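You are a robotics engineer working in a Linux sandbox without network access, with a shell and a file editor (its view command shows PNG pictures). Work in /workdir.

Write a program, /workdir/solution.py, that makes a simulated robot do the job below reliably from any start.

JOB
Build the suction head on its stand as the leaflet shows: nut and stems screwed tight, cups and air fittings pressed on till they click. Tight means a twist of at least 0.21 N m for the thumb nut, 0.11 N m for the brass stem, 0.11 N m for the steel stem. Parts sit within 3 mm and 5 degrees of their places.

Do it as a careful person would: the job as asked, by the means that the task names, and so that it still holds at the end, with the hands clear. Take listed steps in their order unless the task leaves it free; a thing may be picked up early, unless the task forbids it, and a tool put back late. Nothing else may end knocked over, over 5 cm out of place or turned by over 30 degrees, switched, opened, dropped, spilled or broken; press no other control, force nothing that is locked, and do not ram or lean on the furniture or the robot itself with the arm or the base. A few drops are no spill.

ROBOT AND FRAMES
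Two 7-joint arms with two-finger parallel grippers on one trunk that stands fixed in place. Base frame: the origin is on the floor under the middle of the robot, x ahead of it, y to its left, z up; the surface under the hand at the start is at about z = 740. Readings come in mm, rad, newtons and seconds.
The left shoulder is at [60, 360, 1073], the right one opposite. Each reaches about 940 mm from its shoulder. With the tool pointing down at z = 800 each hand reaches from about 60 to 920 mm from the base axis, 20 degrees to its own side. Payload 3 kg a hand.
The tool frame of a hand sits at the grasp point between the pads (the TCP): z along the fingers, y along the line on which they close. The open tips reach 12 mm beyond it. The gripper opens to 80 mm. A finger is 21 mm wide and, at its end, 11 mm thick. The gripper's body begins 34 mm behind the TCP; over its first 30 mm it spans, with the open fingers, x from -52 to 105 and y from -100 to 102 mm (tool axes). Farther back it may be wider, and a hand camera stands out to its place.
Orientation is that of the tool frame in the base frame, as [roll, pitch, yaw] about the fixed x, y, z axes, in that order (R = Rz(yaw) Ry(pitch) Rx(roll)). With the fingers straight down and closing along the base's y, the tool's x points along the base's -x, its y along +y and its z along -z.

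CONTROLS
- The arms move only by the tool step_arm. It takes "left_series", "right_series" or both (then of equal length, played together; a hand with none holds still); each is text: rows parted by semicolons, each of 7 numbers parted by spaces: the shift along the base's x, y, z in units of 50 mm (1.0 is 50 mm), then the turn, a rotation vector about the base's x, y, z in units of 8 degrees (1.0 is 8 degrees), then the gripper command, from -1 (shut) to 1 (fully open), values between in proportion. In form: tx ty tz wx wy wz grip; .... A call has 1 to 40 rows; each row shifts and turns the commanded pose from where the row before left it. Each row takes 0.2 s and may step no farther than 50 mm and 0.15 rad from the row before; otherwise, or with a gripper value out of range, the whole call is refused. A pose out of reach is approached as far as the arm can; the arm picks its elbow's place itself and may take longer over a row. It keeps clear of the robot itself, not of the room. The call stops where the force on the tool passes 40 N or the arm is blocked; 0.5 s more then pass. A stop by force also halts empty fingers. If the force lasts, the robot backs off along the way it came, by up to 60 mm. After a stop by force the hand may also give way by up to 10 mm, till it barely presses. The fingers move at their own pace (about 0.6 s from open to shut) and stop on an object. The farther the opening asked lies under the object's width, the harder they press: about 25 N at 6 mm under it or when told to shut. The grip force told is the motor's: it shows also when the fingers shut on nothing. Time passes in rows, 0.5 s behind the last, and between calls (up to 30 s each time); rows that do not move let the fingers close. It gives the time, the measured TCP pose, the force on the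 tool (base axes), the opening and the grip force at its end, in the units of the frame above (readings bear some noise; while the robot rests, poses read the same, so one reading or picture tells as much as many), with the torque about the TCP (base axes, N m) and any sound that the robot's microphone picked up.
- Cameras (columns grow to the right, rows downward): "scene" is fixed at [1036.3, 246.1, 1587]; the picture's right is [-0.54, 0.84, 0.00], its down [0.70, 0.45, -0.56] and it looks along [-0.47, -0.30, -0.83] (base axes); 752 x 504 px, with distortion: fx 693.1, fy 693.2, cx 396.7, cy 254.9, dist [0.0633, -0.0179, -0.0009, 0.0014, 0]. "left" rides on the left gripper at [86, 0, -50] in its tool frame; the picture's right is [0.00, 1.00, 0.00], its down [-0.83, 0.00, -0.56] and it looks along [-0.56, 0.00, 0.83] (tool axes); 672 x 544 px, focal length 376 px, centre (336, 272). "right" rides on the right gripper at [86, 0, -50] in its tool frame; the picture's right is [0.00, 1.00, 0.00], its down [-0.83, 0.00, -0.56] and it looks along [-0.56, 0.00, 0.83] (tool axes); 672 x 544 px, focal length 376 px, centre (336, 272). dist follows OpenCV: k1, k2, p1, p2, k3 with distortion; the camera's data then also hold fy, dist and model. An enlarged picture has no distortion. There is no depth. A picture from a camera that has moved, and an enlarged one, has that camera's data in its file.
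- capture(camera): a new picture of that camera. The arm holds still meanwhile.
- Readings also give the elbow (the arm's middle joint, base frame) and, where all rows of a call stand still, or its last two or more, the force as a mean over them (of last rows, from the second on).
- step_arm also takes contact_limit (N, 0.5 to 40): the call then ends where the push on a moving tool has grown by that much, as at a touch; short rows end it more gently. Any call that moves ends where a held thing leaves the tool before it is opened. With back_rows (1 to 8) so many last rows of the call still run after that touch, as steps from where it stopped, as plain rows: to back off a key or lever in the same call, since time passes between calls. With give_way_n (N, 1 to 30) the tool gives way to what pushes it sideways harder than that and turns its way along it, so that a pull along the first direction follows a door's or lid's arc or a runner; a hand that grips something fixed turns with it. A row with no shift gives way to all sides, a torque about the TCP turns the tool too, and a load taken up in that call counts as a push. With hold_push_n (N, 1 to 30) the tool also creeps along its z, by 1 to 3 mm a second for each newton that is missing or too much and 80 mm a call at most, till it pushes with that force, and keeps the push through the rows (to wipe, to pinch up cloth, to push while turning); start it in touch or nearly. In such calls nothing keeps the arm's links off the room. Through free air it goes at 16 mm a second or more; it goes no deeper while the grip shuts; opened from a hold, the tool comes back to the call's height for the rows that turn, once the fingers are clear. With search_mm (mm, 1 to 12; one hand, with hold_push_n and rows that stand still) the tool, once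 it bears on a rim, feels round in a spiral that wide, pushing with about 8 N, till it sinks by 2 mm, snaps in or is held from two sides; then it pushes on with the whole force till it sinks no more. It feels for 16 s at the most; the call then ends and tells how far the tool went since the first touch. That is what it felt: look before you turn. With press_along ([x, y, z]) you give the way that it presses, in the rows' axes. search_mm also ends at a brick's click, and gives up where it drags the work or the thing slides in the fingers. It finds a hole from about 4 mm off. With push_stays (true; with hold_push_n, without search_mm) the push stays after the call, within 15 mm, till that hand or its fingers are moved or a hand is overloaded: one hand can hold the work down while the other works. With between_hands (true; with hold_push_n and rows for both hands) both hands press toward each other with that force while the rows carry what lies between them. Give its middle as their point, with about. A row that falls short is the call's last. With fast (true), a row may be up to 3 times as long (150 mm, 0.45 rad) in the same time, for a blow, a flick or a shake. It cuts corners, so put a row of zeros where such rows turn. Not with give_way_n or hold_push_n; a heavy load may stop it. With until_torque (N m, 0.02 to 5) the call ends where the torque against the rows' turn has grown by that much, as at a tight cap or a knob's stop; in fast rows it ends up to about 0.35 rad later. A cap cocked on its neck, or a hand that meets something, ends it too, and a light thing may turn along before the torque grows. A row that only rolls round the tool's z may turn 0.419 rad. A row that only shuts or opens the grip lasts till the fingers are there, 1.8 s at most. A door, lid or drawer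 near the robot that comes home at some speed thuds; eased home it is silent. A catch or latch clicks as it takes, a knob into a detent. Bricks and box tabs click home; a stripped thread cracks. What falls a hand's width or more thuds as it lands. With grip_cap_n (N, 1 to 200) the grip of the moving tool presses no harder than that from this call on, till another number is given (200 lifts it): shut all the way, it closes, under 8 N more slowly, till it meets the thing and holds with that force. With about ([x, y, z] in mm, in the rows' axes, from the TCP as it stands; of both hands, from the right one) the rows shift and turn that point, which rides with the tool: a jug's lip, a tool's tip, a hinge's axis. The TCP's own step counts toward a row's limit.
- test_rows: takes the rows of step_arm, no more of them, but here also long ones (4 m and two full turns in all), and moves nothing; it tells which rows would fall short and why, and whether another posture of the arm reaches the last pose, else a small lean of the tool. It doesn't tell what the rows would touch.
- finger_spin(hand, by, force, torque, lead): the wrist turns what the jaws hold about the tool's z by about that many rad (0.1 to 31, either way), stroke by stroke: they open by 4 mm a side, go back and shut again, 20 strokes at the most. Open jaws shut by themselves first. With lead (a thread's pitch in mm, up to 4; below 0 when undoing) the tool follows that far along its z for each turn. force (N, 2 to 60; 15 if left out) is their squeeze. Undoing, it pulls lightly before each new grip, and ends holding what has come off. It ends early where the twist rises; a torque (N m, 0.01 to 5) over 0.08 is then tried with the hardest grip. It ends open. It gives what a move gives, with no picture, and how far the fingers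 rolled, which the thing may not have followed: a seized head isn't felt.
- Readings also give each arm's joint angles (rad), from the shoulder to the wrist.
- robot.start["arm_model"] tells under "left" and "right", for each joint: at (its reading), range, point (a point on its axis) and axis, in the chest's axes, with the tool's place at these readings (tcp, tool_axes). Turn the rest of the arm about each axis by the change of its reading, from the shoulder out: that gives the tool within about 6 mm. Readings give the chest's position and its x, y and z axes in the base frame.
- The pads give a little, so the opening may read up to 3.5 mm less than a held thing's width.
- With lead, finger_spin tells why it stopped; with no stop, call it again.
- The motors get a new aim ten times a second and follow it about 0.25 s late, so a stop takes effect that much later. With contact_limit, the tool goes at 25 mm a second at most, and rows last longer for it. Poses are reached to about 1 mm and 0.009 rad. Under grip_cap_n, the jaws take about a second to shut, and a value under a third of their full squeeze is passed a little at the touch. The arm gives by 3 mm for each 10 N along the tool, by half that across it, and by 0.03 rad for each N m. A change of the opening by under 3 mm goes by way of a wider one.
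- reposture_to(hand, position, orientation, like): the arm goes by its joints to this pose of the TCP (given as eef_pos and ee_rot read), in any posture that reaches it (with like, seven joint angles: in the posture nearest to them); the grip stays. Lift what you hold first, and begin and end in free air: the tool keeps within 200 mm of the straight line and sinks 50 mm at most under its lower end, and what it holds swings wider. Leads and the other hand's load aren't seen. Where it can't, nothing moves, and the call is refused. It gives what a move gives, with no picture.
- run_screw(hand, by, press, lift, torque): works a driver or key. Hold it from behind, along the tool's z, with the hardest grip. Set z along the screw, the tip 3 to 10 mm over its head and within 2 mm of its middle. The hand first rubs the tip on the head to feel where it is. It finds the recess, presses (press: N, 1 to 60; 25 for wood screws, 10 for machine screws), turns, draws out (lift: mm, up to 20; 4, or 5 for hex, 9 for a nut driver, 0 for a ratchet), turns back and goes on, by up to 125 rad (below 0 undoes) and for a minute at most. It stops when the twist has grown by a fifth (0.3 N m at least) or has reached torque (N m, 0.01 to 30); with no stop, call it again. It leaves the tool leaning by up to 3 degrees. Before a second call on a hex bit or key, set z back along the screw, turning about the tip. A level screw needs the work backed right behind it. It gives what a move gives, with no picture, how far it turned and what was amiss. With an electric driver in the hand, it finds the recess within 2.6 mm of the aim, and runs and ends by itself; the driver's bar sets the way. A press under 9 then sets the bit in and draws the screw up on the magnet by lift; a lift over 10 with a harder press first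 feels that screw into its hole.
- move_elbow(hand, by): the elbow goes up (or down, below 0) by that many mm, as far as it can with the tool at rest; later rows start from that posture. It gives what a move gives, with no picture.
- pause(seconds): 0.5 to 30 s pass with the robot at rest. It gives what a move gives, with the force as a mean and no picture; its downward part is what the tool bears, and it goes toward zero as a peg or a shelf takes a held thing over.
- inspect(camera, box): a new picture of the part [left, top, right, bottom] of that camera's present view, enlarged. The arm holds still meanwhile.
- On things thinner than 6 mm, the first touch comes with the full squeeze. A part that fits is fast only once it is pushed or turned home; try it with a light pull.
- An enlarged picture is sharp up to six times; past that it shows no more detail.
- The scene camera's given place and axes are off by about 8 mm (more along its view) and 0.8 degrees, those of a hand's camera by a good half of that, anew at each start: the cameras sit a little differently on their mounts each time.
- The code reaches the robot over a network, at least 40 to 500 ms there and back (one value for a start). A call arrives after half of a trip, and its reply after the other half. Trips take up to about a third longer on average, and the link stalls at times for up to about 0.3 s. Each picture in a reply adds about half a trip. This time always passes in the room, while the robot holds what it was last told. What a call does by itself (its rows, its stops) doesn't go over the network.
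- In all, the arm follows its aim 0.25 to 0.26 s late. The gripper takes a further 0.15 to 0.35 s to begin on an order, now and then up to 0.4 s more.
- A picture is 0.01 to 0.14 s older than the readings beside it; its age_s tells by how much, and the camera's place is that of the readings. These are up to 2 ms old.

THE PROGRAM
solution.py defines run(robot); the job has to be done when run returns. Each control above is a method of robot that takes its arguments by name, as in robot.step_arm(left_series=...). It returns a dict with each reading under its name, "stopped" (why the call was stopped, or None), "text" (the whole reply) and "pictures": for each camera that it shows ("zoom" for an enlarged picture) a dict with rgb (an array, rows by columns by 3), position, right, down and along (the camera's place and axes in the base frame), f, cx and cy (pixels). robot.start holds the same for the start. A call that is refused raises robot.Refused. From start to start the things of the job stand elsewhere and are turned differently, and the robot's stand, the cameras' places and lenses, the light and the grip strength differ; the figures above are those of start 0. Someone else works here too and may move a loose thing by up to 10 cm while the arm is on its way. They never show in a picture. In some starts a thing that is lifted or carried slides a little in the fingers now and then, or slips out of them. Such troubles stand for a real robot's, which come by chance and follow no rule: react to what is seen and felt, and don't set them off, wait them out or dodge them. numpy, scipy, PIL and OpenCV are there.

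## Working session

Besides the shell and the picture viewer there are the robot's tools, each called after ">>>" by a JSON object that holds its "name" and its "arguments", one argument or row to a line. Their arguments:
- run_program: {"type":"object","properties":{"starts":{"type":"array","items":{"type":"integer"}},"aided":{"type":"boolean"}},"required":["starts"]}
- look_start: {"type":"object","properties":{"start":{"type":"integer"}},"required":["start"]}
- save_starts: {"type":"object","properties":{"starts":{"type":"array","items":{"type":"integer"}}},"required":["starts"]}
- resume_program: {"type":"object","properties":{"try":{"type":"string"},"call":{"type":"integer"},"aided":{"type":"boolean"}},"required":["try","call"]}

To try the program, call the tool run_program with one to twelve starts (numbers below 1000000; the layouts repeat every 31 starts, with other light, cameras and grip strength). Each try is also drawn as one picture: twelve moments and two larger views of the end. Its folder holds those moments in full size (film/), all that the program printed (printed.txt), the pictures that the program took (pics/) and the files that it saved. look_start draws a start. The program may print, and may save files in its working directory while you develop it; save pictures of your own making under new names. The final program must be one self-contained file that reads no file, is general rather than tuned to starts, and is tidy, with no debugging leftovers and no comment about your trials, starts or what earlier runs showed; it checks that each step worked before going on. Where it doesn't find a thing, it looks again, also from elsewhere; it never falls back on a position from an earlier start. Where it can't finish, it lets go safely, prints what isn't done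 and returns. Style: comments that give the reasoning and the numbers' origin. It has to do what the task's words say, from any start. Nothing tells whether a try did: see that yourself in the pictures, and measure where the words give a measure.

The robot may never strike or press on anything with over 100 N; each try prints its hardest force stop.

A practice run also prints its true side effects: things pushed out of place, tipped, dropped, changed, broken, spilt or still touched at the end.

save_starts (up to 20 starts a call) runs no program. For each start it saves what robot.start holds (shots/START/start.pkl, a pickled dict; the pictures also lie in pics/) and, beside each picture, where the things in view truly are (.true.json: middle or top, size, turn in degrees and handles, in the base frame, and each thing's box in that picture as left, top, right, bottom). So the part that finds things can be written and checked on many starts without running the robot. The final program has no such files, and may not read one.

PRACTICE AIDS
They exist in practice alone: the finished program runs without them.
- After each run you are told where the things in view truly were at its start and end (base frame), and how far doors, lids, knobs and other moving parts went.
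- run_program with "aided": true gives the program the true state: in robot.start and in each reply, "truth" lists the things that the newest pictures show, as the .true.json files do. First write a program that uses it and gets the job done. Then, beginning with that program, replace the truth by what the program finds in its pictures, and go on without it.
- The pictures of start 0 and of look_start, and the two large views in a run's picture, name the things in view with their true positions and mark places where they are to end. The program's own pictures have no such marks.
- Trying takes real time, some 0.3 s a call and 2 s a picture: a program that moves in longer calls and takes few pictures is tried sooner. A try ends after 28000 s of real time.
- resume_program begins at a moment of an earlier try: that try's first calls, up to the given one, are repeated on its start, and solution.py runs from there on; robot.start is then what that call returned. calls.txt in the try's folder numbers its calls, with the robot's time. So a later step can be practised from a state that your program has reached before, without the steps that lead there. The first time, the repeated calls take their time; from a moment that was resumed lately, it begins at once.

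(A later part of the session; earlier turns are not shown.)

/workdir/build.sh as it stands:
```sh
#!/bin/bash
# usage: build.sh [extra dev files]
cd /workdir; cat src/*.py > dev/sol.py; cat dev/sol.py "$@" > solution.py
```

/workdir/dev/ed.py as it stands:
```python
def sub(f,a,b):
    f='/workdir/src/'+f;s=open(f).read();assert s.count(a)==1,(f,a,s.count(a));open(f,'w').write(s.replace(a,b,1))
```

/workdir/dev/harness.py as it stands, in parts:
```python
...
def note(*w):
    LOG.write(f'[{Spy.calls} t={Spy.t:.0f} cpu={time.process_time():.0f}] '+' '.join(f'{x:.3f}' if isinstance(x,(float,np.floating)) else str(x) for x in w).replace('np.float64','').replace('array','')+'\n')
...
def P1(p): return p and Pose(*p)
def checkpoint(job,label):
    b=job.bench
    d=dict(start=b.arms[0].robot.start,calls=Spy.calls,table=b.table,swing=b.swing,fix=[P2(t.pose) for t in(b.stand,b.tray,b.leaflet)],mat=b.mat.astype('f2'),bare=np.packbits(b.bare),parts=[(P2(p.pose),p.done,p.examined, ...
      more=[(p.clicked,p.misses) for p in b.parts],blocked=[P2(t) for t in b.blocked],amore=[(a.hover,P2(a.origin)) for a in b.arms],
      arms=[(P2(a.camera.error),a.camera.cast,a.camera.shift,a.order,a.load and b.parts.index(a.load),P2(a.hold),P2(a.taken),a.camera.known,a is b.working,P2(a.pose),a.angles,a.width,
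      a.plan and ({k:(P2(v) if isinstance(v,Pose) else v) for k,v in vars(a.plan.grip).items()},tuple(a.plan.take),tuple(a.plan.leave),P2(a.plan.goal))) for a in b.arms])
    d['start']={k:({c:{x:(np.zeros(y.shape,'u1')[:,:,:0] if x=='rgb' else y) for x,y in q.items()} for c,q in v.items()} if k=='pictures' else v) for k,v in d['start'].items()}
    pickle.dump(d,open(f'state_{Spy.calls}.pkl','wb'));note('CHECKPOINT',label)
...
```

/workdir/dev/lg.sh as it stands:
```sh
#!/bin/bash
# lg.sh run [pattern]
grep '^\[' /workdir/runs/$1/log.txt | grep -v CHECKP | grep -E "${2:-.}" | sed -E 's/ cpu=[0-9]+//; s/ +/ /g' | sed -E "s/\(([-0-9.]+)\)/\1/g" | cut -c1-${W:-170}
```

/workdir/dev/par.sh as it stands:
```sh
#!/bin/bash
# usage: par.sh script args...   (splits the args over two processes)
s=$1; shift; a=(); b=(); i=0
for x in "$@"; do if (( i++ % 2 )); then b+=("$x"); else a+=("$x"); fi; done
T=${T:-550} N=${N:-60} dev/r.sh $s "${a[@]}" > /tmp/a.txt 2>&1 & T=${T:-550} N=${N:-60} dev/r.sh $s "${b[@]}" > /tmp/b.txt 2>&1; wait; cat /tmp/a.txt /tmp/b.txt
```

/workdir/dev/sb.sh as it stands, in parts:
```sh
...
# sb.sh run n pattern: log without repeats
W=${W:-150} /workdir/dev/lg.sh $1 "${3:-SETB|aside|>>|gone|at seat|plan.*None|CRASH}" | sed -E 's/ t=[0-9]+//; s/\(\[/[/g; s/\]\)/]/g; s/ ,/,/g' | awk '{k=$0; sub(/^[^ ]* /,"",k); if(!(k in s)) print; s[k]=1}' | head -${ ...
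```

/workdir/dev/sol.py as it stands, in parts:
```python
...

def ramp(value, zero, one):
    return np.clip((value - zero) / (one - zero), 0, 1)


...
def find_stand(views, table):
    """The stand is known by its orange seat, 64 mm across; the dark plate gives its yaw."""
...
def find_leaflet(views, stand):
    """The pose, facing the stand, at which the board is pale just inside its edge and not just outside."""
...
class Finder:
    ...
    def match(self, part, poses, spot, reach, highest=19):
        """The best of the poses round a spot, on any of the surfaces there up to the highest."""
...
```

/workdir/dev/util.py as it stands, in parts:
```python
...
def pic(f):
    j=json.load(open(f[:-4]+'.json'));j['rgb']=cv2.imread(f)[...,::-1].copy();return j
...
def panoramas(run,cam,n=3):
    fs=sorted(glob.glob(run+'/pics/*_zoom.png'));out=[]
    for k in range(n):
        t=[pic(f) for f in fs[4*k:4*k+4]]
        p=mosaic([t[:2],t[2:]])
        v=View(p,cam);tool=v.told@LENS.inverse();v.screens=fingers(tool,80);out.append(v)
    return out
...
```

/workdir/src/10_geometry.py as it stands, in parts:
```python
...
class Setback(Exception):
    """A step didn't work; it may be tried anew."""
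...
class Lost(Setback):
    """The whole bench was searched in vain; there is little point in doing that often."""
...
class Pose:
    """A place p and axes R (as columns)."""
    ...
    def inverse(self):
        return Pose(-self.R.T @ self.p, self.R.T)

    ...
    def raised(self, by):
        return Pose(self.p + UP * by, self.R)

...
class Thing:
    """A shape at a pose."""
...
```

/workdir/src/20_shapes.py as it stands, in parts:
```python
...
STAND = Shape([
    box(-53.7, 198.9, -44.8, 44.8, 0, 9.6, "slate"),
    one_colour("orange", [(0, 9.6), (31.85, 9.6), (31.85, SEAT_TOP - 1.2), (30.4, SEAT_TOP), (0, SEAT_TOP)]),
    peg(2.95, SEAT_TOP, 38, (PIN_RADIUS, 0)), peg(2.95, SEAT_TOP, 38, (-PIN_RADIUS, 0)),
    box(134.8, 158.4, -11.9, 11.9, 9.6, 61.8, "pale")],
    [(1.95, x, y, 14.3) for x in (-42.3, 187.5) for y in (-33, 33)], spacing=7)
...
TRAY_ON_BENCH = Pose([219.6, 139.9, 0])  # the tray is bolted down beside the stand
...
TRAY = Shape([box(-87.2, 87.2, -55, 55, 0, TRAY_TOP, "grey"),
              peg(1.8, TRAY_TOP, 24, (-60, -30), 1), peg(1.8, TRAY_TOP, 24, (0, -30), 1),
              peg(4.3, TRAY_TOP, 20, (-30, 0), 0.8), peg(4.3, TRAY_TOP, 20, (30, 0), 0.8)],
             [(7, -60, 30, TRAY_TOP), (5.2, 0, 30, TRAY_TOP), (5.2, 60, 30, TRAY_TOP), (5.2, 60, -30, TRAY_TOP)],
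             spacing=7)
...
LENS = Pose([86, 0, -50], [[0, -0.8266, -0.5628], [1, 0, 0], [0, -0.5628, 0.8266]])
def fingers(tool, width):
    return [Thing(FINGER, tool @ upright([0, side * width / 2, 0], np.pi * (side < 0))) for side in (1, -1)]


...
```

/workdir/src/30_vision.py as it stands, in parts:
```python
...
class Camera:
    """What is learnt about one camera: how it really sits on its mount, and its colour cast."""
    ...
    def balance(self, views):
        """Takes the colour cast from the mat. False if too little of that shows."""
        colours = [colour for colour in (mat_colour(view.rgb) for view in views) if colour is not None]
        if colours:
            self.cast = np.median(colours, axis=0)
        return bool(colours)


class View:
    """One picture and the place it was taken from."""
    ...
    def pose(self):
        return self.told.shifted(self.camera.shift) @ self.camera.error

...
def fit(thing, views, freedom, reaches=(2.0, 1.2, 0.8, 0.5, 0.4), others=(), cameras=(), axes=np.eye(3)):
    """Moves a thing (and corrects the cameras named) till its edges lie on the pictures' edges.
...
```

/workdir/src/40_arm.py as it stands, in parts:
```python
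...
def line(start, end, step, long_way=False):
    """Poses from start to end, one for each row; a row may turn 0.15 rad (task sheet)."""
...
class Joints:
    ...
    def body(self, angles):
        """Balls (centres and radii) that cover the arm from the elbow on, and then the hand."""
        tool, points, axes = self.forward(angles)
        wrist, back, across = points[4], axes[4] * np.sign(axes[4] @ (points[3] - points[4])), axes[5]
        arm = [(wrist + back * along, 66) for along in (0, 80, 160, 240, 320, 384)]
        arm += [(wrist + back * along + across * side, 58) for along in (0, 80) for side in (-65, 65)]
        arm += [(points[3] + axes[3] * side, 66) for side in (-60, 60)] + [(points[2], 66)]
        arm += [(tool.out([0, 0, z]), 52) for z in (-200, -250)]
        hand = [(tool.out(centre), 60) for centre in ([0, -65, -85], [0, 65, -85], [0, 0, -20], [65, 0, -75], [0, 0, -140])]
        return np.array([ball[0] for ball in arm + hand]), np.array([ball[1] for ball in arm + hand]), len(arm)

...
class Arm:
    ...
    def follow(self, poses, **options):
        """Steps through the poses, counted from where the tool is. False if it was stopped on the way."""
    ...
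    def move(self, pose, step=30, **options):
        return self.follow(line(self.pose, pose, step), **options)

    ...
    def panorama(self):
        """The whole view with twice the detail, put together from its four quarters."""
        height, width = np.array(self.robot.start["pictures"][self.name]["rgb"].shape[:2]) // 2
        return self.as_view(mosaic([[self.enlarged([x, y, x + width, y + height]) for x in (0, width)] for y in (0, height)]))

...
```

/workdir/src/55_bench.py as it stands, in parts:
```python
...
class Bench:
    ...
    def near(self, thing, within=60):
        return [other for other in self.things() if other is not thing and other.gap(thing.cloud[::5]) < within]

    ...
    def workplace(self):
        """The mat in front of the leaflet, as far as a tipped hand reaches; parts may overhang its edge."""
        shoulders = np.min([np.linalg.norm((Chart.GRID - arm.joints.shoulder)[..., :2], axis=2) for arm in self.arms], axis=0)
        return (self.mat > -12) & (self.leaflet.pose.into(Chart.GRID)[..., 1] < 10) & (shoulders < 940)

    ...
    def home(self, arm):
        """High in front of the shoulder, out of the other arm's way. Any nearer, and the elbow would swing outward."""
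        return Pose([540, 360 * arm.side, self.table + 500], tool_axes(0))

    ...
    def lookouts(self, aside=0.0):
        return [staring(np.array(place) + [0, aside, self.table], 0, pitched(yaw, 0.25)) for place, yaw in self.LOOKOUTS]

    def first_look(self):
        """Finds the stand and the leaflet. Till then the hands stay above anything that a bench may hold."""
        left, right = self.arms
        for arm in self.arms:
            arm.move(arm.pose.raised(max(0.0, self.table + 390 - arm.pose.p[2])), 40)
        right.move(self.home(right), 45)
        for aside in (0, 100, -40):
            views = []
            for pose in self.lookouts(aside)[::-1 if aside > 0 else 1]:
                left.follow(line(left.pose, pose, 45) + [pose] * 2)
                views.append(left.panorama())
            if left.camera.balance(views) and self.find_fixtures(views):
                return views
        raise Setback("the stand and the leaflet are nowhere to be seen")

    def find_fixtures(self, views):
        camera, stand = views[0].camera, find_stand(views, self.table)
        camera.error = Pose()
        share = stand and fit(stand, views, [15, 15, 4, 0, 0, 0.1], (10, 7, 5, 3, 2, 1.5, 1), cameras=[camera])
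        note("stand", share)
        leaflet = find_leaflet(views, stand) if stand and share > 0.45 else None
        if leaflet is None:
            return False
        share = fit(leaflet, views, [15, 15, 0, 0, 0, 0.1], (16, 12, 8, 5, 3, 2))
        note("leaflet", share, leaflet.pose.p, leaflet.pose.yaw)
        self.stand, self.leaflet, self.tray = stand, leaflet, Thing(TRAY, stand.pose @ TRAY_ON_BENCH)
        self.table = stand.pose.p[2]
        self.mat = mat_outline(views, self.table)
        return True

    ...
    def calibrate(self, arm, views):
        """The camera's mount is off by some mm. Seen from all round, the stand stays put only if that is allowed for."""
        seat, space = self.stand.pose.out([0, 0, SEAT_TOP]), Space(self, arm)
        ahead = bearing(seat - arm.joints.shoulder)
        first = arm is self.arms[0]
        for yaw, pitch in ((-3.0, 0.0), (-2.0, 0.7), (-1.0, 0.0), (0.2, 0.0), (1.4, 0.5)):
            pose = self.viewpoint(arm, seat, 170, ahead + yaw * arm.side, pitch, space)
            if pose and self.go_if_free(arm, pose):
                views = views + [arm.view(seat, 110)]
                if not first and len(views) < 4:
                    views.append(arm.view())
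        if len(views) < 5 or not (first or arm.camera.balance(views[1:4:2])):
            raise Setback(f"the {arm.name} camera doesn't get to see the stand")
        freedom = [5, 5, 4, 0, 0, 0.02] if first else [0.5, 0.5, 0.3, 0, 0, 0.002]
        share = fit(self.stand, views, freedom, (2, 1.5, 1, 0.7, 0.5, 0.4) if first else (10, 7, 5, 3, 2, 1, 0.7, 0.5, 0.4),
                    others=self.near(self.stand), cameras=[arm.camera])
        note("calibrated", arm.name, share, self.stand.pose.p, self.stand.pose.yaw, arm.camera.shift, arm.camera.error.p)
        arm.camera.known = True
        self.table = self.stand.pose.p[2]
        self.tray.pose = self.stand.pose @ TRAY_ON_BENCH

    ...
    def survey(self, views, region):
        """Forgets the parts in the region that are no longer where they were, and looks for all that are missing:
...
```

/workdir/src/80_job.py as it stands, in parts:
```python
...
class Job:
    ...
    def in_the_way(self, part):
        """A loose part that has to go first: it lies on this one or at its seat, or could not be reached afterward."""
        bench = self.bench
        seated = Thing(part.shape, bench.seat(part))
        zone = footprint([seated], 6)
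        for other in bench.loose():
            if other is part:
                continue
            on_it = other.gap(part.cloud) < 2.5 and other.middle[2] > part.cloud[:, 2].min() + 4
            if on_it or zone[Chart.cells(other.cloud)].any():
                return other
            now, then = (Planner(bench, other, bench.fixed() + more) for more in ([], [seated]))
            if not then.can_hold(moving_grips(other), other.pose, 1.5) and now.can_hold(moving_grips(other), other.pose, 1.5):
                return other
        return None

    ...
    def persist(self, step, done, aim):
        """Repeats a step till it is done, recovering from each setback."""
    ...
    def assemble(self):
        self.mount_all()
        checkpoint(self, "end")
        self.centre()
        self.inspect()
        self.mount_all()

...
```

```bash
cd /workdir; ls runs | tail -15; cat dev/t6.py dev/lay.py dev/plan2.py dev/k5.py; for r in runs/025_*; do dev/lg.sh $(basename $r) "stand|calibrated" ; done
```

```text
024_start5
024_start6
024_start7
025_start33
025_start34
025_start35
025_start36
025_start37
025_start39
025_start40
025_start41
025_start42
025_start44
025_start45
025_start46
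from util import *
import os
def truth_of(s):
    T={}
    for t in truths(s):
        n={'thick washer':'washer'}.get(t['name'],t['name'])
        if n=='suction cup': n='black cup' if max(t['size'])>30 else 'orange cup'
        T.setdefault(n,[]).append(t)
    return T
def setup(run):
    cam=Camera();V=panoramas(run,cam)
    cam.cast=np.median([c for c in map(mat_colour,(v.rgb for v in V)) if c is not None],axis=0)
    f='dev/cache_'+os.path.basename(run)+'.pkl'
    if not os.path.exists(f):
        st=find_stand(V,740)
        fit(st,V,[15,15,4,0,0,.1],(10,7,5,3,2,1.5,1),cameras=[cam])
        N=[View(pic(g),cam) for g in sorted(glob.glob(run+'/pics/*_zoom.png'))[12:17]]
        for v in N: v.screens=fingers(v.told@LENS.inverse(),80)
        fit(st,V+N,[5,5,4,0,0,.02],(2,1.5,1,.7,.5,.4),cameras=[cam])
        lf=find_leaflet(V,st);fit(lf,V,[15,15,0,0,0,.1],(16,12,8,5,3,2))
        pickle.dump((st.pose,lf.pose,cam.error),open(f,'wb'))
    a,b,cam.error=pickle.load(open(f,'rb'))
    return V,[Thing(STAND,a),Thing(TRAY,a@TRAY_ON_BENCH),Thing(LEAFLET,b)],a.p[2]
if __name__=='__main__':
  for run in sys.argv[1:]:
    s=int(run.split('start')[1]);V,known,table=setup(run);t0=time.time()
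    mat=mat_outline(V,table);G=Chart.GRID;region=(mat>-12)&(known[2].pose.into(G)[...,1]<10)&(np.hypot(G[...,0]-60,np.abs(G[...,1])-360)<940);P=parts_of_the_job();T=truth_of(s);out=f'{s}:'
    for k in (2,0,1,4,5,8,7,9,10,6,3):
        p=P[k];F=Finder(V,known,table,region);sc,pose=F.search(p)
        ts=T.get('air fitting' if 'fitting' in p.name else p.name,[dict(centre=np.zeros(3),tilt=0)])
        err=lambda q:min(length(q.out(p.shape.middle*[1,1,0]+[0,0,p.shape.cloud[:,2].max()/2])-t['centre']) for t in ts)
        false=0
        out+=f' {p.name[:3]+p.name.split()[-1][:2]} {sc:.2f}'
        if false>.33: out+=str([q.p.round()+0 for a,q in F.found if a==false][0].tolist())
        if pose:
            p.pose=pose;known.append(p);e=err(pose);t=min(ts,key=lambda t:length(p.middle-t['centre']))
            if e>6 or abs(np.degrees(pose.tilt)-t['tilt'])>8: out+=f'[!e{e:.0f} tilt {np.degrees(pose.tilt):.0f}/{t["tilt"]}]'
        else: out+='[!!]'
    print(out,f'{time.time()-t0:.0f}s',flush=True)
    #cv2.imwrite(f'v/f{s}.png',np.hstack([draw(v,known[3:],known[:2],gamma=1) for v in V]))
# dry jobs from the saved truth
from plan2 import *
import json
from t6 import truth_of
def first_state(run): return sorted(glob.glob(f'runs/{run}/state_*.pkl'),key=lambda f:int(f.split('_')[-1][:-4]))[0]
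def stand_of(s,start):
    c=Camera();pic=start['pictures']['scene'];v=View(pic,c);c.cast=mat_colour(v.rgb)
    st=find_stand([v],740);p=st.pose
    C=[upright([x,y,740],np.pi) for x in(585,635,685,735) for y in(-50,0,50,100)]+[upright([625.4+35.35*(a+b),130.7+35.35*(b-a),740],-2.356) for a in(-2,-1,0,1,2) for b in(-1,0,1)]
    q=min(C,key=lambda q:length(q.p-p.p)+100*abs(wrap(q.yaw-p.yaw)));return q,length(q.p-p.p)
def job_true(s):
    ref=offline(first_state('024_start5')).bench
    r=Rb();r.start=pickle.load(open(f'shots/{s}/start.pkl','rb'));j=Job(r);b=j.bench
    q,off=stand_of(s,r.start);b.stand=Thing(STAND,q);b.tray=Thing(TRAY,q@TRAY_ON_BENCH);T=truth_of(s)
    cells=Chart.cells((ref.stand.pose@q.inverse()).out(Chart.GRID));b.mat=ref.mat[cells];b.bare=ref.bare[cells]
    L0=upright([788,-182,740],np.radians(-132)).inverse()@ref.leaflet.pose;t=T['leaflet'][0]
    b.leaflet=Thing(LEAFLET,upright([*t['centre'][:2],740],np.radians(t['yaw']))@L0)
    b.arms[0].camera.known=True
    for k,p in enumerate(b.parts):
        L=T.get(p.name.replace('inner ','').replace('outer ',''),[])
        if len(L)<=(k==10): print('missing',p.name);p.pose=p.resting(q.out([300,60,0]),0);continue
        t=L[k==10];tilt=np.radians(t['tilt']) if t['tilt']>5 else 0.
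        p.pose=p.resting(np.r_[t['centre'][:2],t['foot_top_z'][0]],np.radians(t['yaw']+(90 if tilt or k==1 else 0)),tilt)
    return j,off
if __name__=='__main__':
  for s in sys.argv[1:]:
    j,off=job_true(int(s));out=[]
    def note(*w):
        if w[0]=='aside': out.append(w[1]+('✗' if not w[3] else f'({w[3][0][0]}{w[3][1]:.0f}{" skew" if w[3][6] else ""})'))
        elif w[0]=='shove': out.append('SHOVE '+w[1]+('✗' if not w[2] else ''))
        elif w[0]=='SETBACK': out.append('SETBACK')
        elif w[0]=='plan' and w[2] and w[2][1]>3.5 and 'outer' not in w[1]: out.append(f'[{w[1]} {w[2][1]}]')
    sol.note=note
    import io,contextlib;f=io.StringIO()
    with contextlib.redirect_stdout(f): dry(j)
    print(s,j.bench.stand.pose.p[:2].round(),round(off),', '.join(out),f.getvalue().split()[-1],'' if 'centre' in f.getvalue() else 'NOCENTRE',flush=True)
# dry run of the decisions on true layouts
from off import *
from t6 import truth_of,setup
def job_for(run):
    s=int(run.split('start')[1]);r=Rb();r.start=pickle.load(open(f'shots/{s%31}/start.pkl','rb'))
    j=Job(r);b=j.bench;V,known,b.table=setup(run);b.stand,b.tray,b.leaflet=known;b.mat=mat_outline(V,b.table);b.arms[0].camera.known=True
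    f='dev/cache_parts_'+os.path.basename(run)+'.pkl'
    if os.path.exists(f):
        for p,q in zip(b.parts,pickle.load(open(f,'rb'))): p.pose=q
    n=sol.note;sol.note=lambda *w:0;b.survey(V,b.workplace());sol.note=n;pickle.dump([p.pose for p in b.parts],open(f,'wb'))
    return j
def dry(j):
    b=j.bench;H=j.hands
    def take(part,plan): b.working=plan.arm;plan.arm.camera.known=True;return True
    def put(part,plan): part.pose=plan.turned(plan.goal)
    def mount(part,plan): part.pose=b.seat(part);part.done=True
    def ex(part): part.examined=True
    def seek(part): print('SEEK',part.name);part.pose=b.seat(part);part.done=True
    H.take,H.put_down,H.mount,H.withdraw,b.examine,b.seek,H.centre,j.inspect=take,put,mount,lambda *a:0,ex,seek,lambda p:print('centre',p.arm.name,p.grip.local.axis,p.take) or True,lambda:0
    b.look_round=lambda *a:0
    def shove(part,arm,tool,push,goal): part.pose=goal
    H.shove=shove
    t=time.time();j.assemble();print(f'{time.time()-t:.1f}s')
if __name__=='__main__':
  for run in sys.argv[1:]:
    print(run);dry(job_for(run))
# random toppled parts: can the planner get them mounted?
from plan2 import *
import random
def trial(state,k,tilt,seed,verbose=False):
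    j=offline(state);b=j.bench;H=j.hands;rng=np.random.default_rng(seed)
    for a in b.arms: a.load=None;a.hover=None;a.camera.known=True
    for q in b.parts[:k]: q.pose=b.seat(q);q.done=True
    for q in b.parts[k:]: q.pose=None;q.done=False;q.last_place=None;q.clicked=False
    p=b.parts[k];b.bare[:]=True
    G=Chart.GRID[b.workplace()&(b.mat>10)&(np.linalg.norm((Chart.GRID-b.stand.middle)[...,:2],axis=2)<270)]
    while True:
        p.pose=p.resting(G[rng.integers(len(G))]+UP*b.table,rng.uniform(0,6.28),tilt)
        if not footprint(b.fixed(),1)[Chart.cells(p.cloud)].any(): break
    start=p.middle;steps=[];gaps=[round(t.gap(p.cloud)) for t in b.fixed()[:3]]
    def take(part,plan): steps.append(f"{'E' if plan.grip.endwise else 'g'}{plan.skew or ''}>{np.degrees(plan.goal.tilt):.0f}");return True
    def put(part,plan): part.pose=plan.turned(plan.goal) if plan.goal.tilt<.01 else part.resting(np.r_[plan.goal.out(part.shape.middle)[:2],b.table],0) if plan.goal.tilt<.85 else part.resting(np.r_[plan.goal.out(part.shape.middle)[:2],b.table],plan.goal.yaw if plan.goal.tilt<1.5 else bearing(plan.goal.axis),part.topples[0])
    def mount(part,plan): part.done=True
    H.take,H.put_down,H.mount=take,put,mount;b.examine=lambda q:setattr(q,'examined',True)
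    n=sol.note;sol.note=n if verbose else lambda *w:0;t=time.time()
    try:
        for _ in range(7):
            if not p.done: j.advance(p)
    except Setback as e: steps.append('FAIL')
    sol.note=n
    return f"{p.name[:9]} {np.degrees(tilt):.0f} s{seed} {start[:2].round()} {gaps} {' '.join(steps)} {'' if p.done else 'NOT'} {time.time()-t:.0f}s"
if __name__=='__main__':
    for a in sys.argv[1:]:
        k,t,*S=map(int,a.split(','))
        for s in S: print(trial(['runs/023_start3/state_392.pkl','runs/023_start12/state_273.pkl'][s%2],k,np.radians(t),s),flush=True)
[18 t=16] stand 0.651
[28 t=38] calibrated left 0.431 [682.27 51.69 739.26] -3.097 [-0.57 -0.39 -0.95] [-3.01 2.44 -0.6 ]
[187 t=788] calibrated right 0.787 [685.17 50.05 739.76] -3.101 [ 0.03 -0.05 0.19] [-1.74 0.9 5.05]
[18 t=14] stand 0.859
[28 t=34] calibrated left 0.804 [684.81 50.25 739.65] 3.138 [ 0.42 0.54 -0.87] [-3.62 -1.94 1.13]
[78 t=126] calibrated right 0.846 [685.09 50.44 739.95] 3.138 [0.03 0.19 0.12] [ 0.94 -0.73 -3.95]
[18 t=14] stand 0.861
[28 t=33] calibrated left 0.814 [634.9 49.78 739.71] 3.141 [-0.06 0.57 -0.88] [ 3.39 -0.45 -2.76]
[123 t=213] calibrated right 0.829 [635.08 49.81 739.81] 3.142 [-0.02 0.09 -0.02] [-0.5 -0.57 -0.01]
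[18 t=21] stand 0.858
[28 t=46] calibrated left 0.842 [590.41 166.47 739.54] -2.354 [-0.44 -0.45 -0.73] [-1.01 -1.01 1.07]
[18 t=15] stand 0.853
[28 t=35] calibrated left 0.811 [634.63 50.15 739.97] 3.139 [ 0.65 -0.19 -0.81] [ 0.08 -3.64 4.8 ]
[88 t=197] calibrated right 0.791 [634.85 50.17 740.03] 3.140 [ 0.11 0.15 -0.09] [ 1.17 -2.21 -9.16]
[18 t=20] stand 0.854
[28 t=44] calibrated left 0.756 [590.41 166.68 740.09] -2.356 [-0.57 0.67 -0.85] [ 0.06 -1.09 -3.66]
[260 t=889] calibrated right 0.827 [590.79 166.87 739.93] -2.355 [-0.13 -0.04 0.11] [ 1.04 -1.66 2.15]
[18 t=17] stand 0.868
[28 t=40] calibrated left 0.811 [635.1 -0.38 739.79] -3.137 [-0.5 -0.54 -0.74] [-4.36 3.11 4.61]
[41 t=94] calibrated right 0.760 [635.03 -0.29 739.62] -3.137 [-0.11 -0.03 -0.01] [-0.61 2.68 0.72]
[18 t=16] stand 0.873
[28 t=38] calibrated left 0.833 [635.09 -0.36 740.04] -3.136 [ 0.64 -0.25 -0.85] [-2.44 -1.93 -7.09]
[146 t=448] calibrated right 0.806 [634.89 -0.33 739.82] -3.135 [-0.11 0. 0.11] [-1.71 0.82 2.24]
[18 t=14] stand 0.871
[28 t=32] calibrated left 0.793 [634.94 -0.41 739.63] -3.134 [ 0.57 0.45 -0.74] [ 3.01 0.5 -3.43]
[60 t=109] calibrated right 0.723 [635.13 -0.17 740. ] -3.134 [0.09 0.12 0.1 ] [-1.19 -3.16 1.21]
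[18 t=14] stand 0.870
[28 t=35] calibrated left 0.802 [590.11 166.52 739.92] -2.357 [-0.18 0.43 -0.65] [-3.73 -0.72 5.7 ]
[18 t=14] stand 0.876
[28 t=34] calibrated left 0.810 [735.03 -50.21 739.51] -3.141 [ 0.05 0.67 -0.84] [-2.53 1.03 1.3 ]
[41 t=80] calibrated right 0.801 [735.07 -50.02 739.74] -3.140 [-0.15 0.28 0.06] [-3.23 -0.74 2.69]
[18 t=16] stand 0.863
[28 t=38] calibrated left 0.722 [591.33 165.97 738.56] -2.360 [-0.27 0.44 -0.78] [ 1.52 -2.73 -3.77]
```

```bash
cd /workdir; rm -rf dev/src_ctx6; cp -r src dev/src_ctx6; cat > dev/e.py <<'E'
from ed import sub
sub('30_vision.py','''def ramp(value''','''def fit_with_camera(thing, views, freedom, camera, others=()):
    """A camera may be off by more than the thing's edges lie apart, so the fit is begun from several sides."""
    first, best = thing.pose, (0.0, thing.pose, Pose())
    for shift in ((0, 0, 0), (7, 0, 0), (-7, 0, 0), (0, 7, 0), (0, -7, 0), (0, 0, 7), (0, 0, -7)):
        thing.pose, camera.error = first, Pose(shift)
        share = fit(thing, views, freedom, (10, 7, 5, 3, 2, 1.5, 1), others, [camera])
        best = max(best, (share, thing.pose, camera.error), key=lambda match: match[0])
        if share > 0.8:
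            break
    share, thing.pose, camera.error = best
    return share


def ramp(value''')
sub('55_bench.py','''        camera, stand = views[0].camera, find_stand(views, self.table)
        camera.error = Pose()
        share = stand and fit(stand, views, [15, 15, 4, 0, 0, 0.1], (10, 7, 5, 3, 2, 1.5, 1), cameras=[camera])
        note("stand", share)
        leaflet = find_leaflet(views, stand) if stand and share > 0.45 else None
''','''        camera = views[0].camera
        camera.error = Pose()
        stand = find_stand(views, self.table)
        share = stand and fit_with_camera(stand, views, [15, 15, 4, 0, 0, 0.1], camera)
        note("stand", share)
        leaflet = find_leaflet(views, stand) if stand and share > 0.6 else None
''')
E
(cd dev; python3 e.py); ./build.sh dev/harness.py; cat > dev/c2.py <<'E'
from util import *
from pics import picture_of
import re
for run in sys.argv[1:]:
    cam=Camera();V=panoramas('runs/'+run,cam);cam.balance(V)
    L=[l for l in open(f'runs/{run}/log.txt') if 'calibrated left' in l][0];cam.shift=np.array(re.findall(r'\[([^\]]*)\]',L)[2].split(),float)
    st=find_stand(V,740);p0=st.pose;t=time.time()
    s1=fit_with_camera(st,V,[15,15,4,0,0,.1],cam);e1=cam.error.p;q1=st.pose.p
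    N=[View(pic(g),cam) for g in sorted(glob.glob('runs/'+run+'/pics/*_zoom.png'))[12:17]]
    for v in N: v.screens=fingers(v.told@LENS.inverse(),80)
    tray=Thing(TRAY,st.pose@TRAY_ON_BENCH)
    s2=fit(st,V+N,[5,5,4,0,0,.02],(2,1.5,1,.7,.5,.4),cameras=[cam]);e2=cam.error.p;q2=st.pose.p
    s3=fit(st,V+N,[5,5,4,0,0,.02],(4,3,2,1.5,1,.7,.5,.4),cameras=[cam])
    print(run,f'{s1:.2f}',q1.round(1),e1.round(1),f'| {s2:.2f}',q2.round(1),e2.round(1),f'| {s3:.2f}',st.pose.p.round(1),cam.error.p.round(1),f'{time.time()-t:.0f}s')
E
dev/par.sh dev/c2.py $(cd runs; ls -d 025_*)
```

```text
Traceback (most recent call last):
  File "/workdir/dev/c2.py", line 8, in <module>
NameError: name 'fit_with_camera' is not defined
Traceback (most recent call last):
  File "/workdir/dev/c2.py", line 8, in <module>
NameError: name 'fit_with_camera' is not definedTraceback (most recent call last):
  File "/workdir/dev/e.py", line 2, in <module>
    sub('30_vision.py','''def ramp(value''','''def fit_with_camera(thing, views, freedom, camera, others=()):
    ~~~^^^^^^^^^^^^^^^^^^^^^^^^^^^^^^^^^^^^^^^^^^^^^^^^^^^^^^^^^^^^^^^^^^^^^^^^^^^^^^^^^^^^^^^^^^^^^^^^^^^^^^
        """A camera may be off by more than the thing's edges lie apart, so the fit is begun from several sides."""
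        ^^^^^^^^^^^^^^^^^^^^^^^^^^^^^^^^^^^^^^^^^^^^^^^^^^^^^^^^^^^^^^^^^^^^^^^^^^^^^^^^^^^^^^^^^^^^^^^^^^^^^^^^^^^
    ...<10 lines>...
    
    
    def ramp(value''')
    ^^^^^^^^^^^^^^^^^^
  File "/workdir/dev/ed.py", line 2, in sub
    f='/workdir/src/'+f;s=open(f).read();assert s.count(a)==1,(f,a,s.count(a));open(f,'w').write(s.replace(a,b,1))
                                                ^^^^^^^^^^^^^
AssertionError: ('/workdir/src/30_vision.py', 'def ramp(value', 0)
```

```bash
cd /workdir; sed -i "s/sub('30_vision.py','''def ramp/sub('35_search.py','''def ramp/" dev/e.py; (cd dev; python3 e.py); ./build.sh dev/harness.py; dev/par.sh dev/c2.py $(cd runs; ls -d 025_*)
```

```text
025_start33 0.85 [685.2  49.9 740.2] [ 7.8 -1.9 -0.5] | 0.80 [685.3  49.9 739.5] [ 7.  -3.5  0. ] | 0.80 [685.3  49.9 739.5] [ 7.  -3.5  0. ] 3s
025_start35 0.86 [634.1  49.8 739.1] [ 1.7  0.5 -1.4] | 0.81 [634.9  49.8 739.7] [ 3.4 -0.5 -2.8] | 0.81 [634.9  49.8 739.7] [ 3.4 -0.5 -2.8] 2s
025_start37 0.85 [634.1  50.1 741.5] [-1.  -1.5  3.5] | 0.81 [634.6  50.2 740. ] [ 0.1 -3.6  4.8] | 0.81 [634.6  50.2 740. ] [ 0.1 -3.6  4.8] 2s
025_start40 0.87 [635.2  -0.7 741.2] [-3.5  3.2  4. ] | 0.81 [635.1  -0.4 739.8] [-4.4  3.1  4.6] | 0.81 [635.1  -0.4 739.8] [-4.4  3.1  4.6] 3s
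025_start42 0.87 [635.   -0.9 738.8] [ 1.9  1.9 -2.1] | 0.79 [634.9  -0.4 739.6] [ 3.   0.5 -3.4] | 0.79 [635.   -0.4 739.6] [ 3.   0.5 -3.4] 3s
025_start45 0.88 [734.7 -51.  739.6] [-0.7  2.4  1.3] | 0.81 [735.  -50.2 739.5] [-2.5  1.   1.3] | 0.81 [735.  -50.2 739.5] [-2.5  1.   1.3] 3s
025_start34 0.86 [684.4  50.5 740.1] [-4.5  0.1  1.4] | 0.80 [684.8  50.2 739.7] [-3.6 -1.9  1.1] | 0.80 [684.8  50.2 739.7] [-3.6 -1.9  1.1] 2s
025_start36 0.86 [589.8 166.3 739.6] [-1.4  1.5  1.2] | 0.84 [590.4 166.5 739.5] [-1.  -1.   1.1] | 0.84 [590.4 166.5 739.5] [-1.  -1.   1.1] 2s
025_start39 0.86 [590.5 167.  738.5] [ 0.9 -0.9 -2.7] | 0.76 [590.4 166.7 740.1] [ 0.  -1.1 -3.7] | 0.76 [590.4 166.7 740.1] [ 0.  -1.1 -3.7] 2s
025_start41 0.87 [635.2  -0.7 738. ] [-3.6 -0.7 -4.7] | 0.83 [635.1  -0.4 740. ] [-2.4 -1.9 -7.1] | 0.83 [635.1  -0.4 740.1] [-2.4 -1.9 -7.1] 3s
025_start44 0.87 [589.8 166.6 741.5] [-3.3  1.   4.2] | 0.80 [590.1 166.5 739.9] [-3.7 -0.7  5.7] | 0.80 [590.1 166.5 739.9] [-3.7 -0.7  5.7] 2s
025_start46 0.86 [592.8 165.9 739.5] [ 4.5 -2.6 -4.3] | 0.72 [591.3 166.  738.6] [ 1.5 -2.7 -3.8] | 0.80 [590.6 166.1 739.5] [ 0.6 -2.4 -5.1] 2s
```

```bash
cd /workdir; cat > dev/e.py <<'E'
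from ed import sub
sub('55_bench.py','''    def first_look(self):
        """Finds the stand and the leaflet. Till then the hands stay above anything that a bench may hold."""
        left, right = self.arms
        for arm in self.arms:
            arm.move(arm.pose.raised(max(0.0, self.table + 390 - arm.pose.p[2])), 40)
        right.move(self.home(right), 45)
        for aside in (0, 100, -40):
            views = []
            for pose in self.lookouts(aside)[::-1 if aside > 0 else 1]:
                left.follow(line(left.pose, pose, 45) + [pose] * 2)
                views.append(left.panorama())
            if left.camera.balance(views) and self.find_fixtures(views):
                return views
        raise Setback("the stand and the leaflet are nowhere to be seen")
''','''    def first_look(self, aside):
        """Finds the fixtures and then the parts. Till then the hands stay above anything that a bench may hold."""
        (left, right), views = self.arms, []
        for arm in self.arms:
            arm.move(arm.pose.raised(max(0.0, self.table + 390 - arm.pose.p[2])), 40)
        right.move(self.home(right), 45)
        for pose in self.lookouts(aside)[::-1 if aside > 0 else 1]:
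            left.follow(line(left.pose, pose, 45) + [pose] * 2)
            views.append(left.panorama())
        if not (left.camera.balance(views) and self.find_fixtures(views)):
            raise Lost("the stand and the leaflet are nowhere to be seen")
        self.calibrate(left, views)
        self.survey(views, self.workplace())
''')
sub('55_bench.py','''        share = fit(self.stand, views, freedom, (2, 1.5, 1, 0.7, 0.5, 0.4) if first else (10, 7, 5, 3, 2, 1, 0.7, 0.5, 0.4),
                    others=self.near(self.stand), cameras=[arm.camera])
        note("calibrated", arm.name, share, self.stand.pose.p, self.stand.pose.yaw, arm.camera.shift, arm.camera.error.p)
        arm.camera.known = True
''','''        stand, others = Thing(STAND, self.stand.pose), self.near(self.stand)
        if not first:
            fit_with_camera(stand, views, freedom, arm.camera, others)
        share = fit(stand, views, freedom, (4, 3, 2, 1.5, 1, 0.7, 0.5, 0.4), others, [arm.camera])
        note("calibrated", arm.name, share, stand.pose.p, stand.pose.yaw, arm.camera.shift, arm.camera.error.p)
        if share < 0.6:
            raise Setback(f"the {arm.name} camera's pictures of the stand don't agree")
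        arm.camera.known, self.stand.pose = True, stand.pose
''')
sub('80_job.py','''        bench = self.bench
        views = bench.first_look()
        bench.calibrate(bench.arms[0], views)
        bench.survey(views, bench.workplace())
        self.assemble()
''','''        bench, asides = self.bench, itertools.cycle((0, 100, -40))
        self.persist(lambda: bench.first_look(next(asides)), lambda: bench.arms[0].camera.known, "find the stand")
        self.assemble()
''')
sub('40_arm.py','''        arm += [(wrist + back * along + across * side, 58) for along in (0, 80) for side in (-65, 65)]
''','''        arm += [(wrist + back * along + across * aside * side, radius) for side in (-1, 1)
                for along, aside, radius in ((0, 100, 57), (70, 85, 52), (140, 50, 55))]
''')
E
(cd dev; python3 e.py); sed -i 's/^def checkpoint(job,label):/def checkpoint(job,label):\n    if job.bench.stand is None: return/' dev/harness.py; ./build.sh dev/harness.py
for r in runs/025_*; do echo $r; W=140 dev/lg.sh $(basename $r) "plan tool arm|hold tool arm|lower tool arm|sight tool arm" | head -5 | sed -E 's/ t=[0-9]+//'; done
```

```text
runs/025_start33
runs/025_start34
[65] plan tool arm ('right', 1.39, ([ 0., 0., -1.]), 67, ([ 0. , 0. , 13.3]), (59.181000000000004, ([ 0., 0., 50.])), (59.181000000000
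[81] sight tool arm [ 0.49 -0.01 0. ] 0.001 0.992 0.583
[86] hold tool arm 0.000 [-0.03 -0.81 0.09] -0.011 0.556 0.247 44.300
[88] hold tool arm 0.000 [-0. 0.11 0. ] 0.001 0.606 0.269 44.300
[91] lower tool arm [-0.28 0.3 20.51] [-0.2 -0.9 -2.2] True
runs/025_start35
[110] plan tool arm ('right', 1.47, ([ 0., 0., -1.]), 67, ([ 0. , 0. , 13.3]), (59.181000000000004, ([ 0., 0., 50.])), (59.18100000000
[126] sight tool arm [ 0.32 -0.08 -0. ] 0.001 0.851 0.533
[131] hold tool arm 0.000 [-0.16 -0.8 -0.77] 0.011 0.609 0.355 44.500
[133] hold tool arm 0.000 [-0. 0.05 -0.99] 0.001 0.293 0.216 44.000
[133] hold tool arm 4.500 [ 0. -0.2 -3.67] -0.003 0.330 0.275 44.000
runs/025_start36
[68] plan tool arm None
[79] plan tool arm ('left', 0.53, ([-0.15, 0. , -0.99]), 67, ([ 0. , 0. , 14.73]), (59.181000000000004, ([ 0., 0., 50.])), (59.1810000
[82] sight tool arm [0.14 0.25 0. ] 0.000 0.829 0.557
[87] hold tool arm 0.000 [ 0.08 -0.05 -0.53] -0.001 0.797 0.475 45.200
[89] hold tool arm 0.000 [ 0.05 -0.06 -0.08] -0.001 0.770 0.507 45.200
runs/025_start37
[75] plan tool arm ('right', 4.3, ([ 0., 0., -1.]), 46, ([ 6. , 0. , 13.3]), (62.478, ([ 0., 0., 50.])), (62.478, ([ 0., 0., 50.])))
[91] sight tool arm [-0.4 0.24 -0. ] -0.001 0.795 0.467
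[96] hold tool arm 0.000 [-0. -0.09 -0.07] -0.001 0.723 0.262 48.300
[98] hold tool arm 0.000 [0. 0.02 0.02] 0.000 0.711 0.272 48.300
[103] lower tool arm [-1.09 -0.66 0.18] [-0.3 -0.5 1.7] False
runs/025_start39
[79] plan tool arm ('left', 0.18, ([ 0., 0., -1.]), 67, ([ 0. , 0. , 13.3]), (59.181000000000004, ([ 0., 0., 50.])), (59.1810000000000
[82] sight tool arm [ 0.26 -0.28 0. ] 0.000 0.708 0.478
[87] hold tool arm 0.000 [-0.13 0.11 -0.87] 0.002 0.592 0.345 44.700
[89] hold tool arm 0.000 [ 0.02 -0.02 0.02] -0.000 0.597 0.398 44.700
[93] lower tool arm [ 0.78 0.26 -0.94] [-1.5 -0.5 0.4] False
runs/025_start40
[95] plan tool arm ('right', 0.16, ([ 0., 0., -1.]), 67, ([ 0. , 0. , 13.3]), (59.181000000000004, ([ 0., 0., 50.])), (59.181000000000
[98] sight tool arm [-1.97 0.1 -0. ] 0.001 0.789 0.568
[103] hold tool arm 0.000 [-0.04 0.25 -0.24] 0.003 0.524 0.315 44.400
[105] hold tool arm 0.000 [-0.01 0.14 1.05] 0.002 0.577 0.229 43.800
[109] lower tool arm [-0.38 0.6 25.21] [-0.5 0. -2.4] True
runs/025_start41
runs/025_start42
runs/025_start44
[92] plan tool arm ('left', 0.19, ([ 0., 0., -1.]), 67, ([ 0. , 0. , 13.3]), (59.181000000000004, ([ 0., 0., 50.])), (59.1810000000000
[95] sight tool arm [0.43 0.45 0. ] 0.001 0.797 0.674
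[100] hold tool arm 0.000 [ 0.13 -0.2 0.08] -0.003 0.261 0.202 44.000
[100] hold tool arm 6.000 [-0.06 0.09 -4.31] 0.001 0.532 0.312 44.000
[107] sight tool arm [0.18 3.69 0. ] -0.004 0.763 0.580
runs/025_start45
[136] plan tool arm ('right', 0.62, ([ 0., 0., -1.]), 77, ([ 0. , 0. , 13.3]), (57.611000000000004, ([ 0., 0., 50.])), (57.61100000000
[139] sight tool arm [-0.05 -0.11 -0. ] 0.002 0.910 0.645
[144] hold tool arm 0.000 [ 0.09 -0. -0.55] -0.001 0.756 0.457 42.500
[146] hold tool arm 0.000 [ 0. 0.06 -0.02] 0.001 0.836 0.342 42.500
[151] lower tool arm [-1.31 -0.03 3.79] [ 0.7 0.1 -2. ] True
runs/025_start46
[69] plan tool arm ('left', 0.47, ([ 0., 0., -1.]), 67, ([ 0. , 0. , 13.3]), (59.181000000000004, ([ 0., 0., 50.])), (59.1810000000000
[72] sight tool arm [-0.08 1.03 0. ] 0.003 0.793 0.560
[77] hold tool arm 0.000 [ 0.51 -0.29 0.02] -0.008 0.658 0.404 44.400
[79] hold tool arm 0.000 [-0.02 0.02 -0.05] 0.000 0.621 0.484 44.400
[84] lower tool arm [-0.22 0.13 5.37] [-0.4 -0.8 -1.6] True
```

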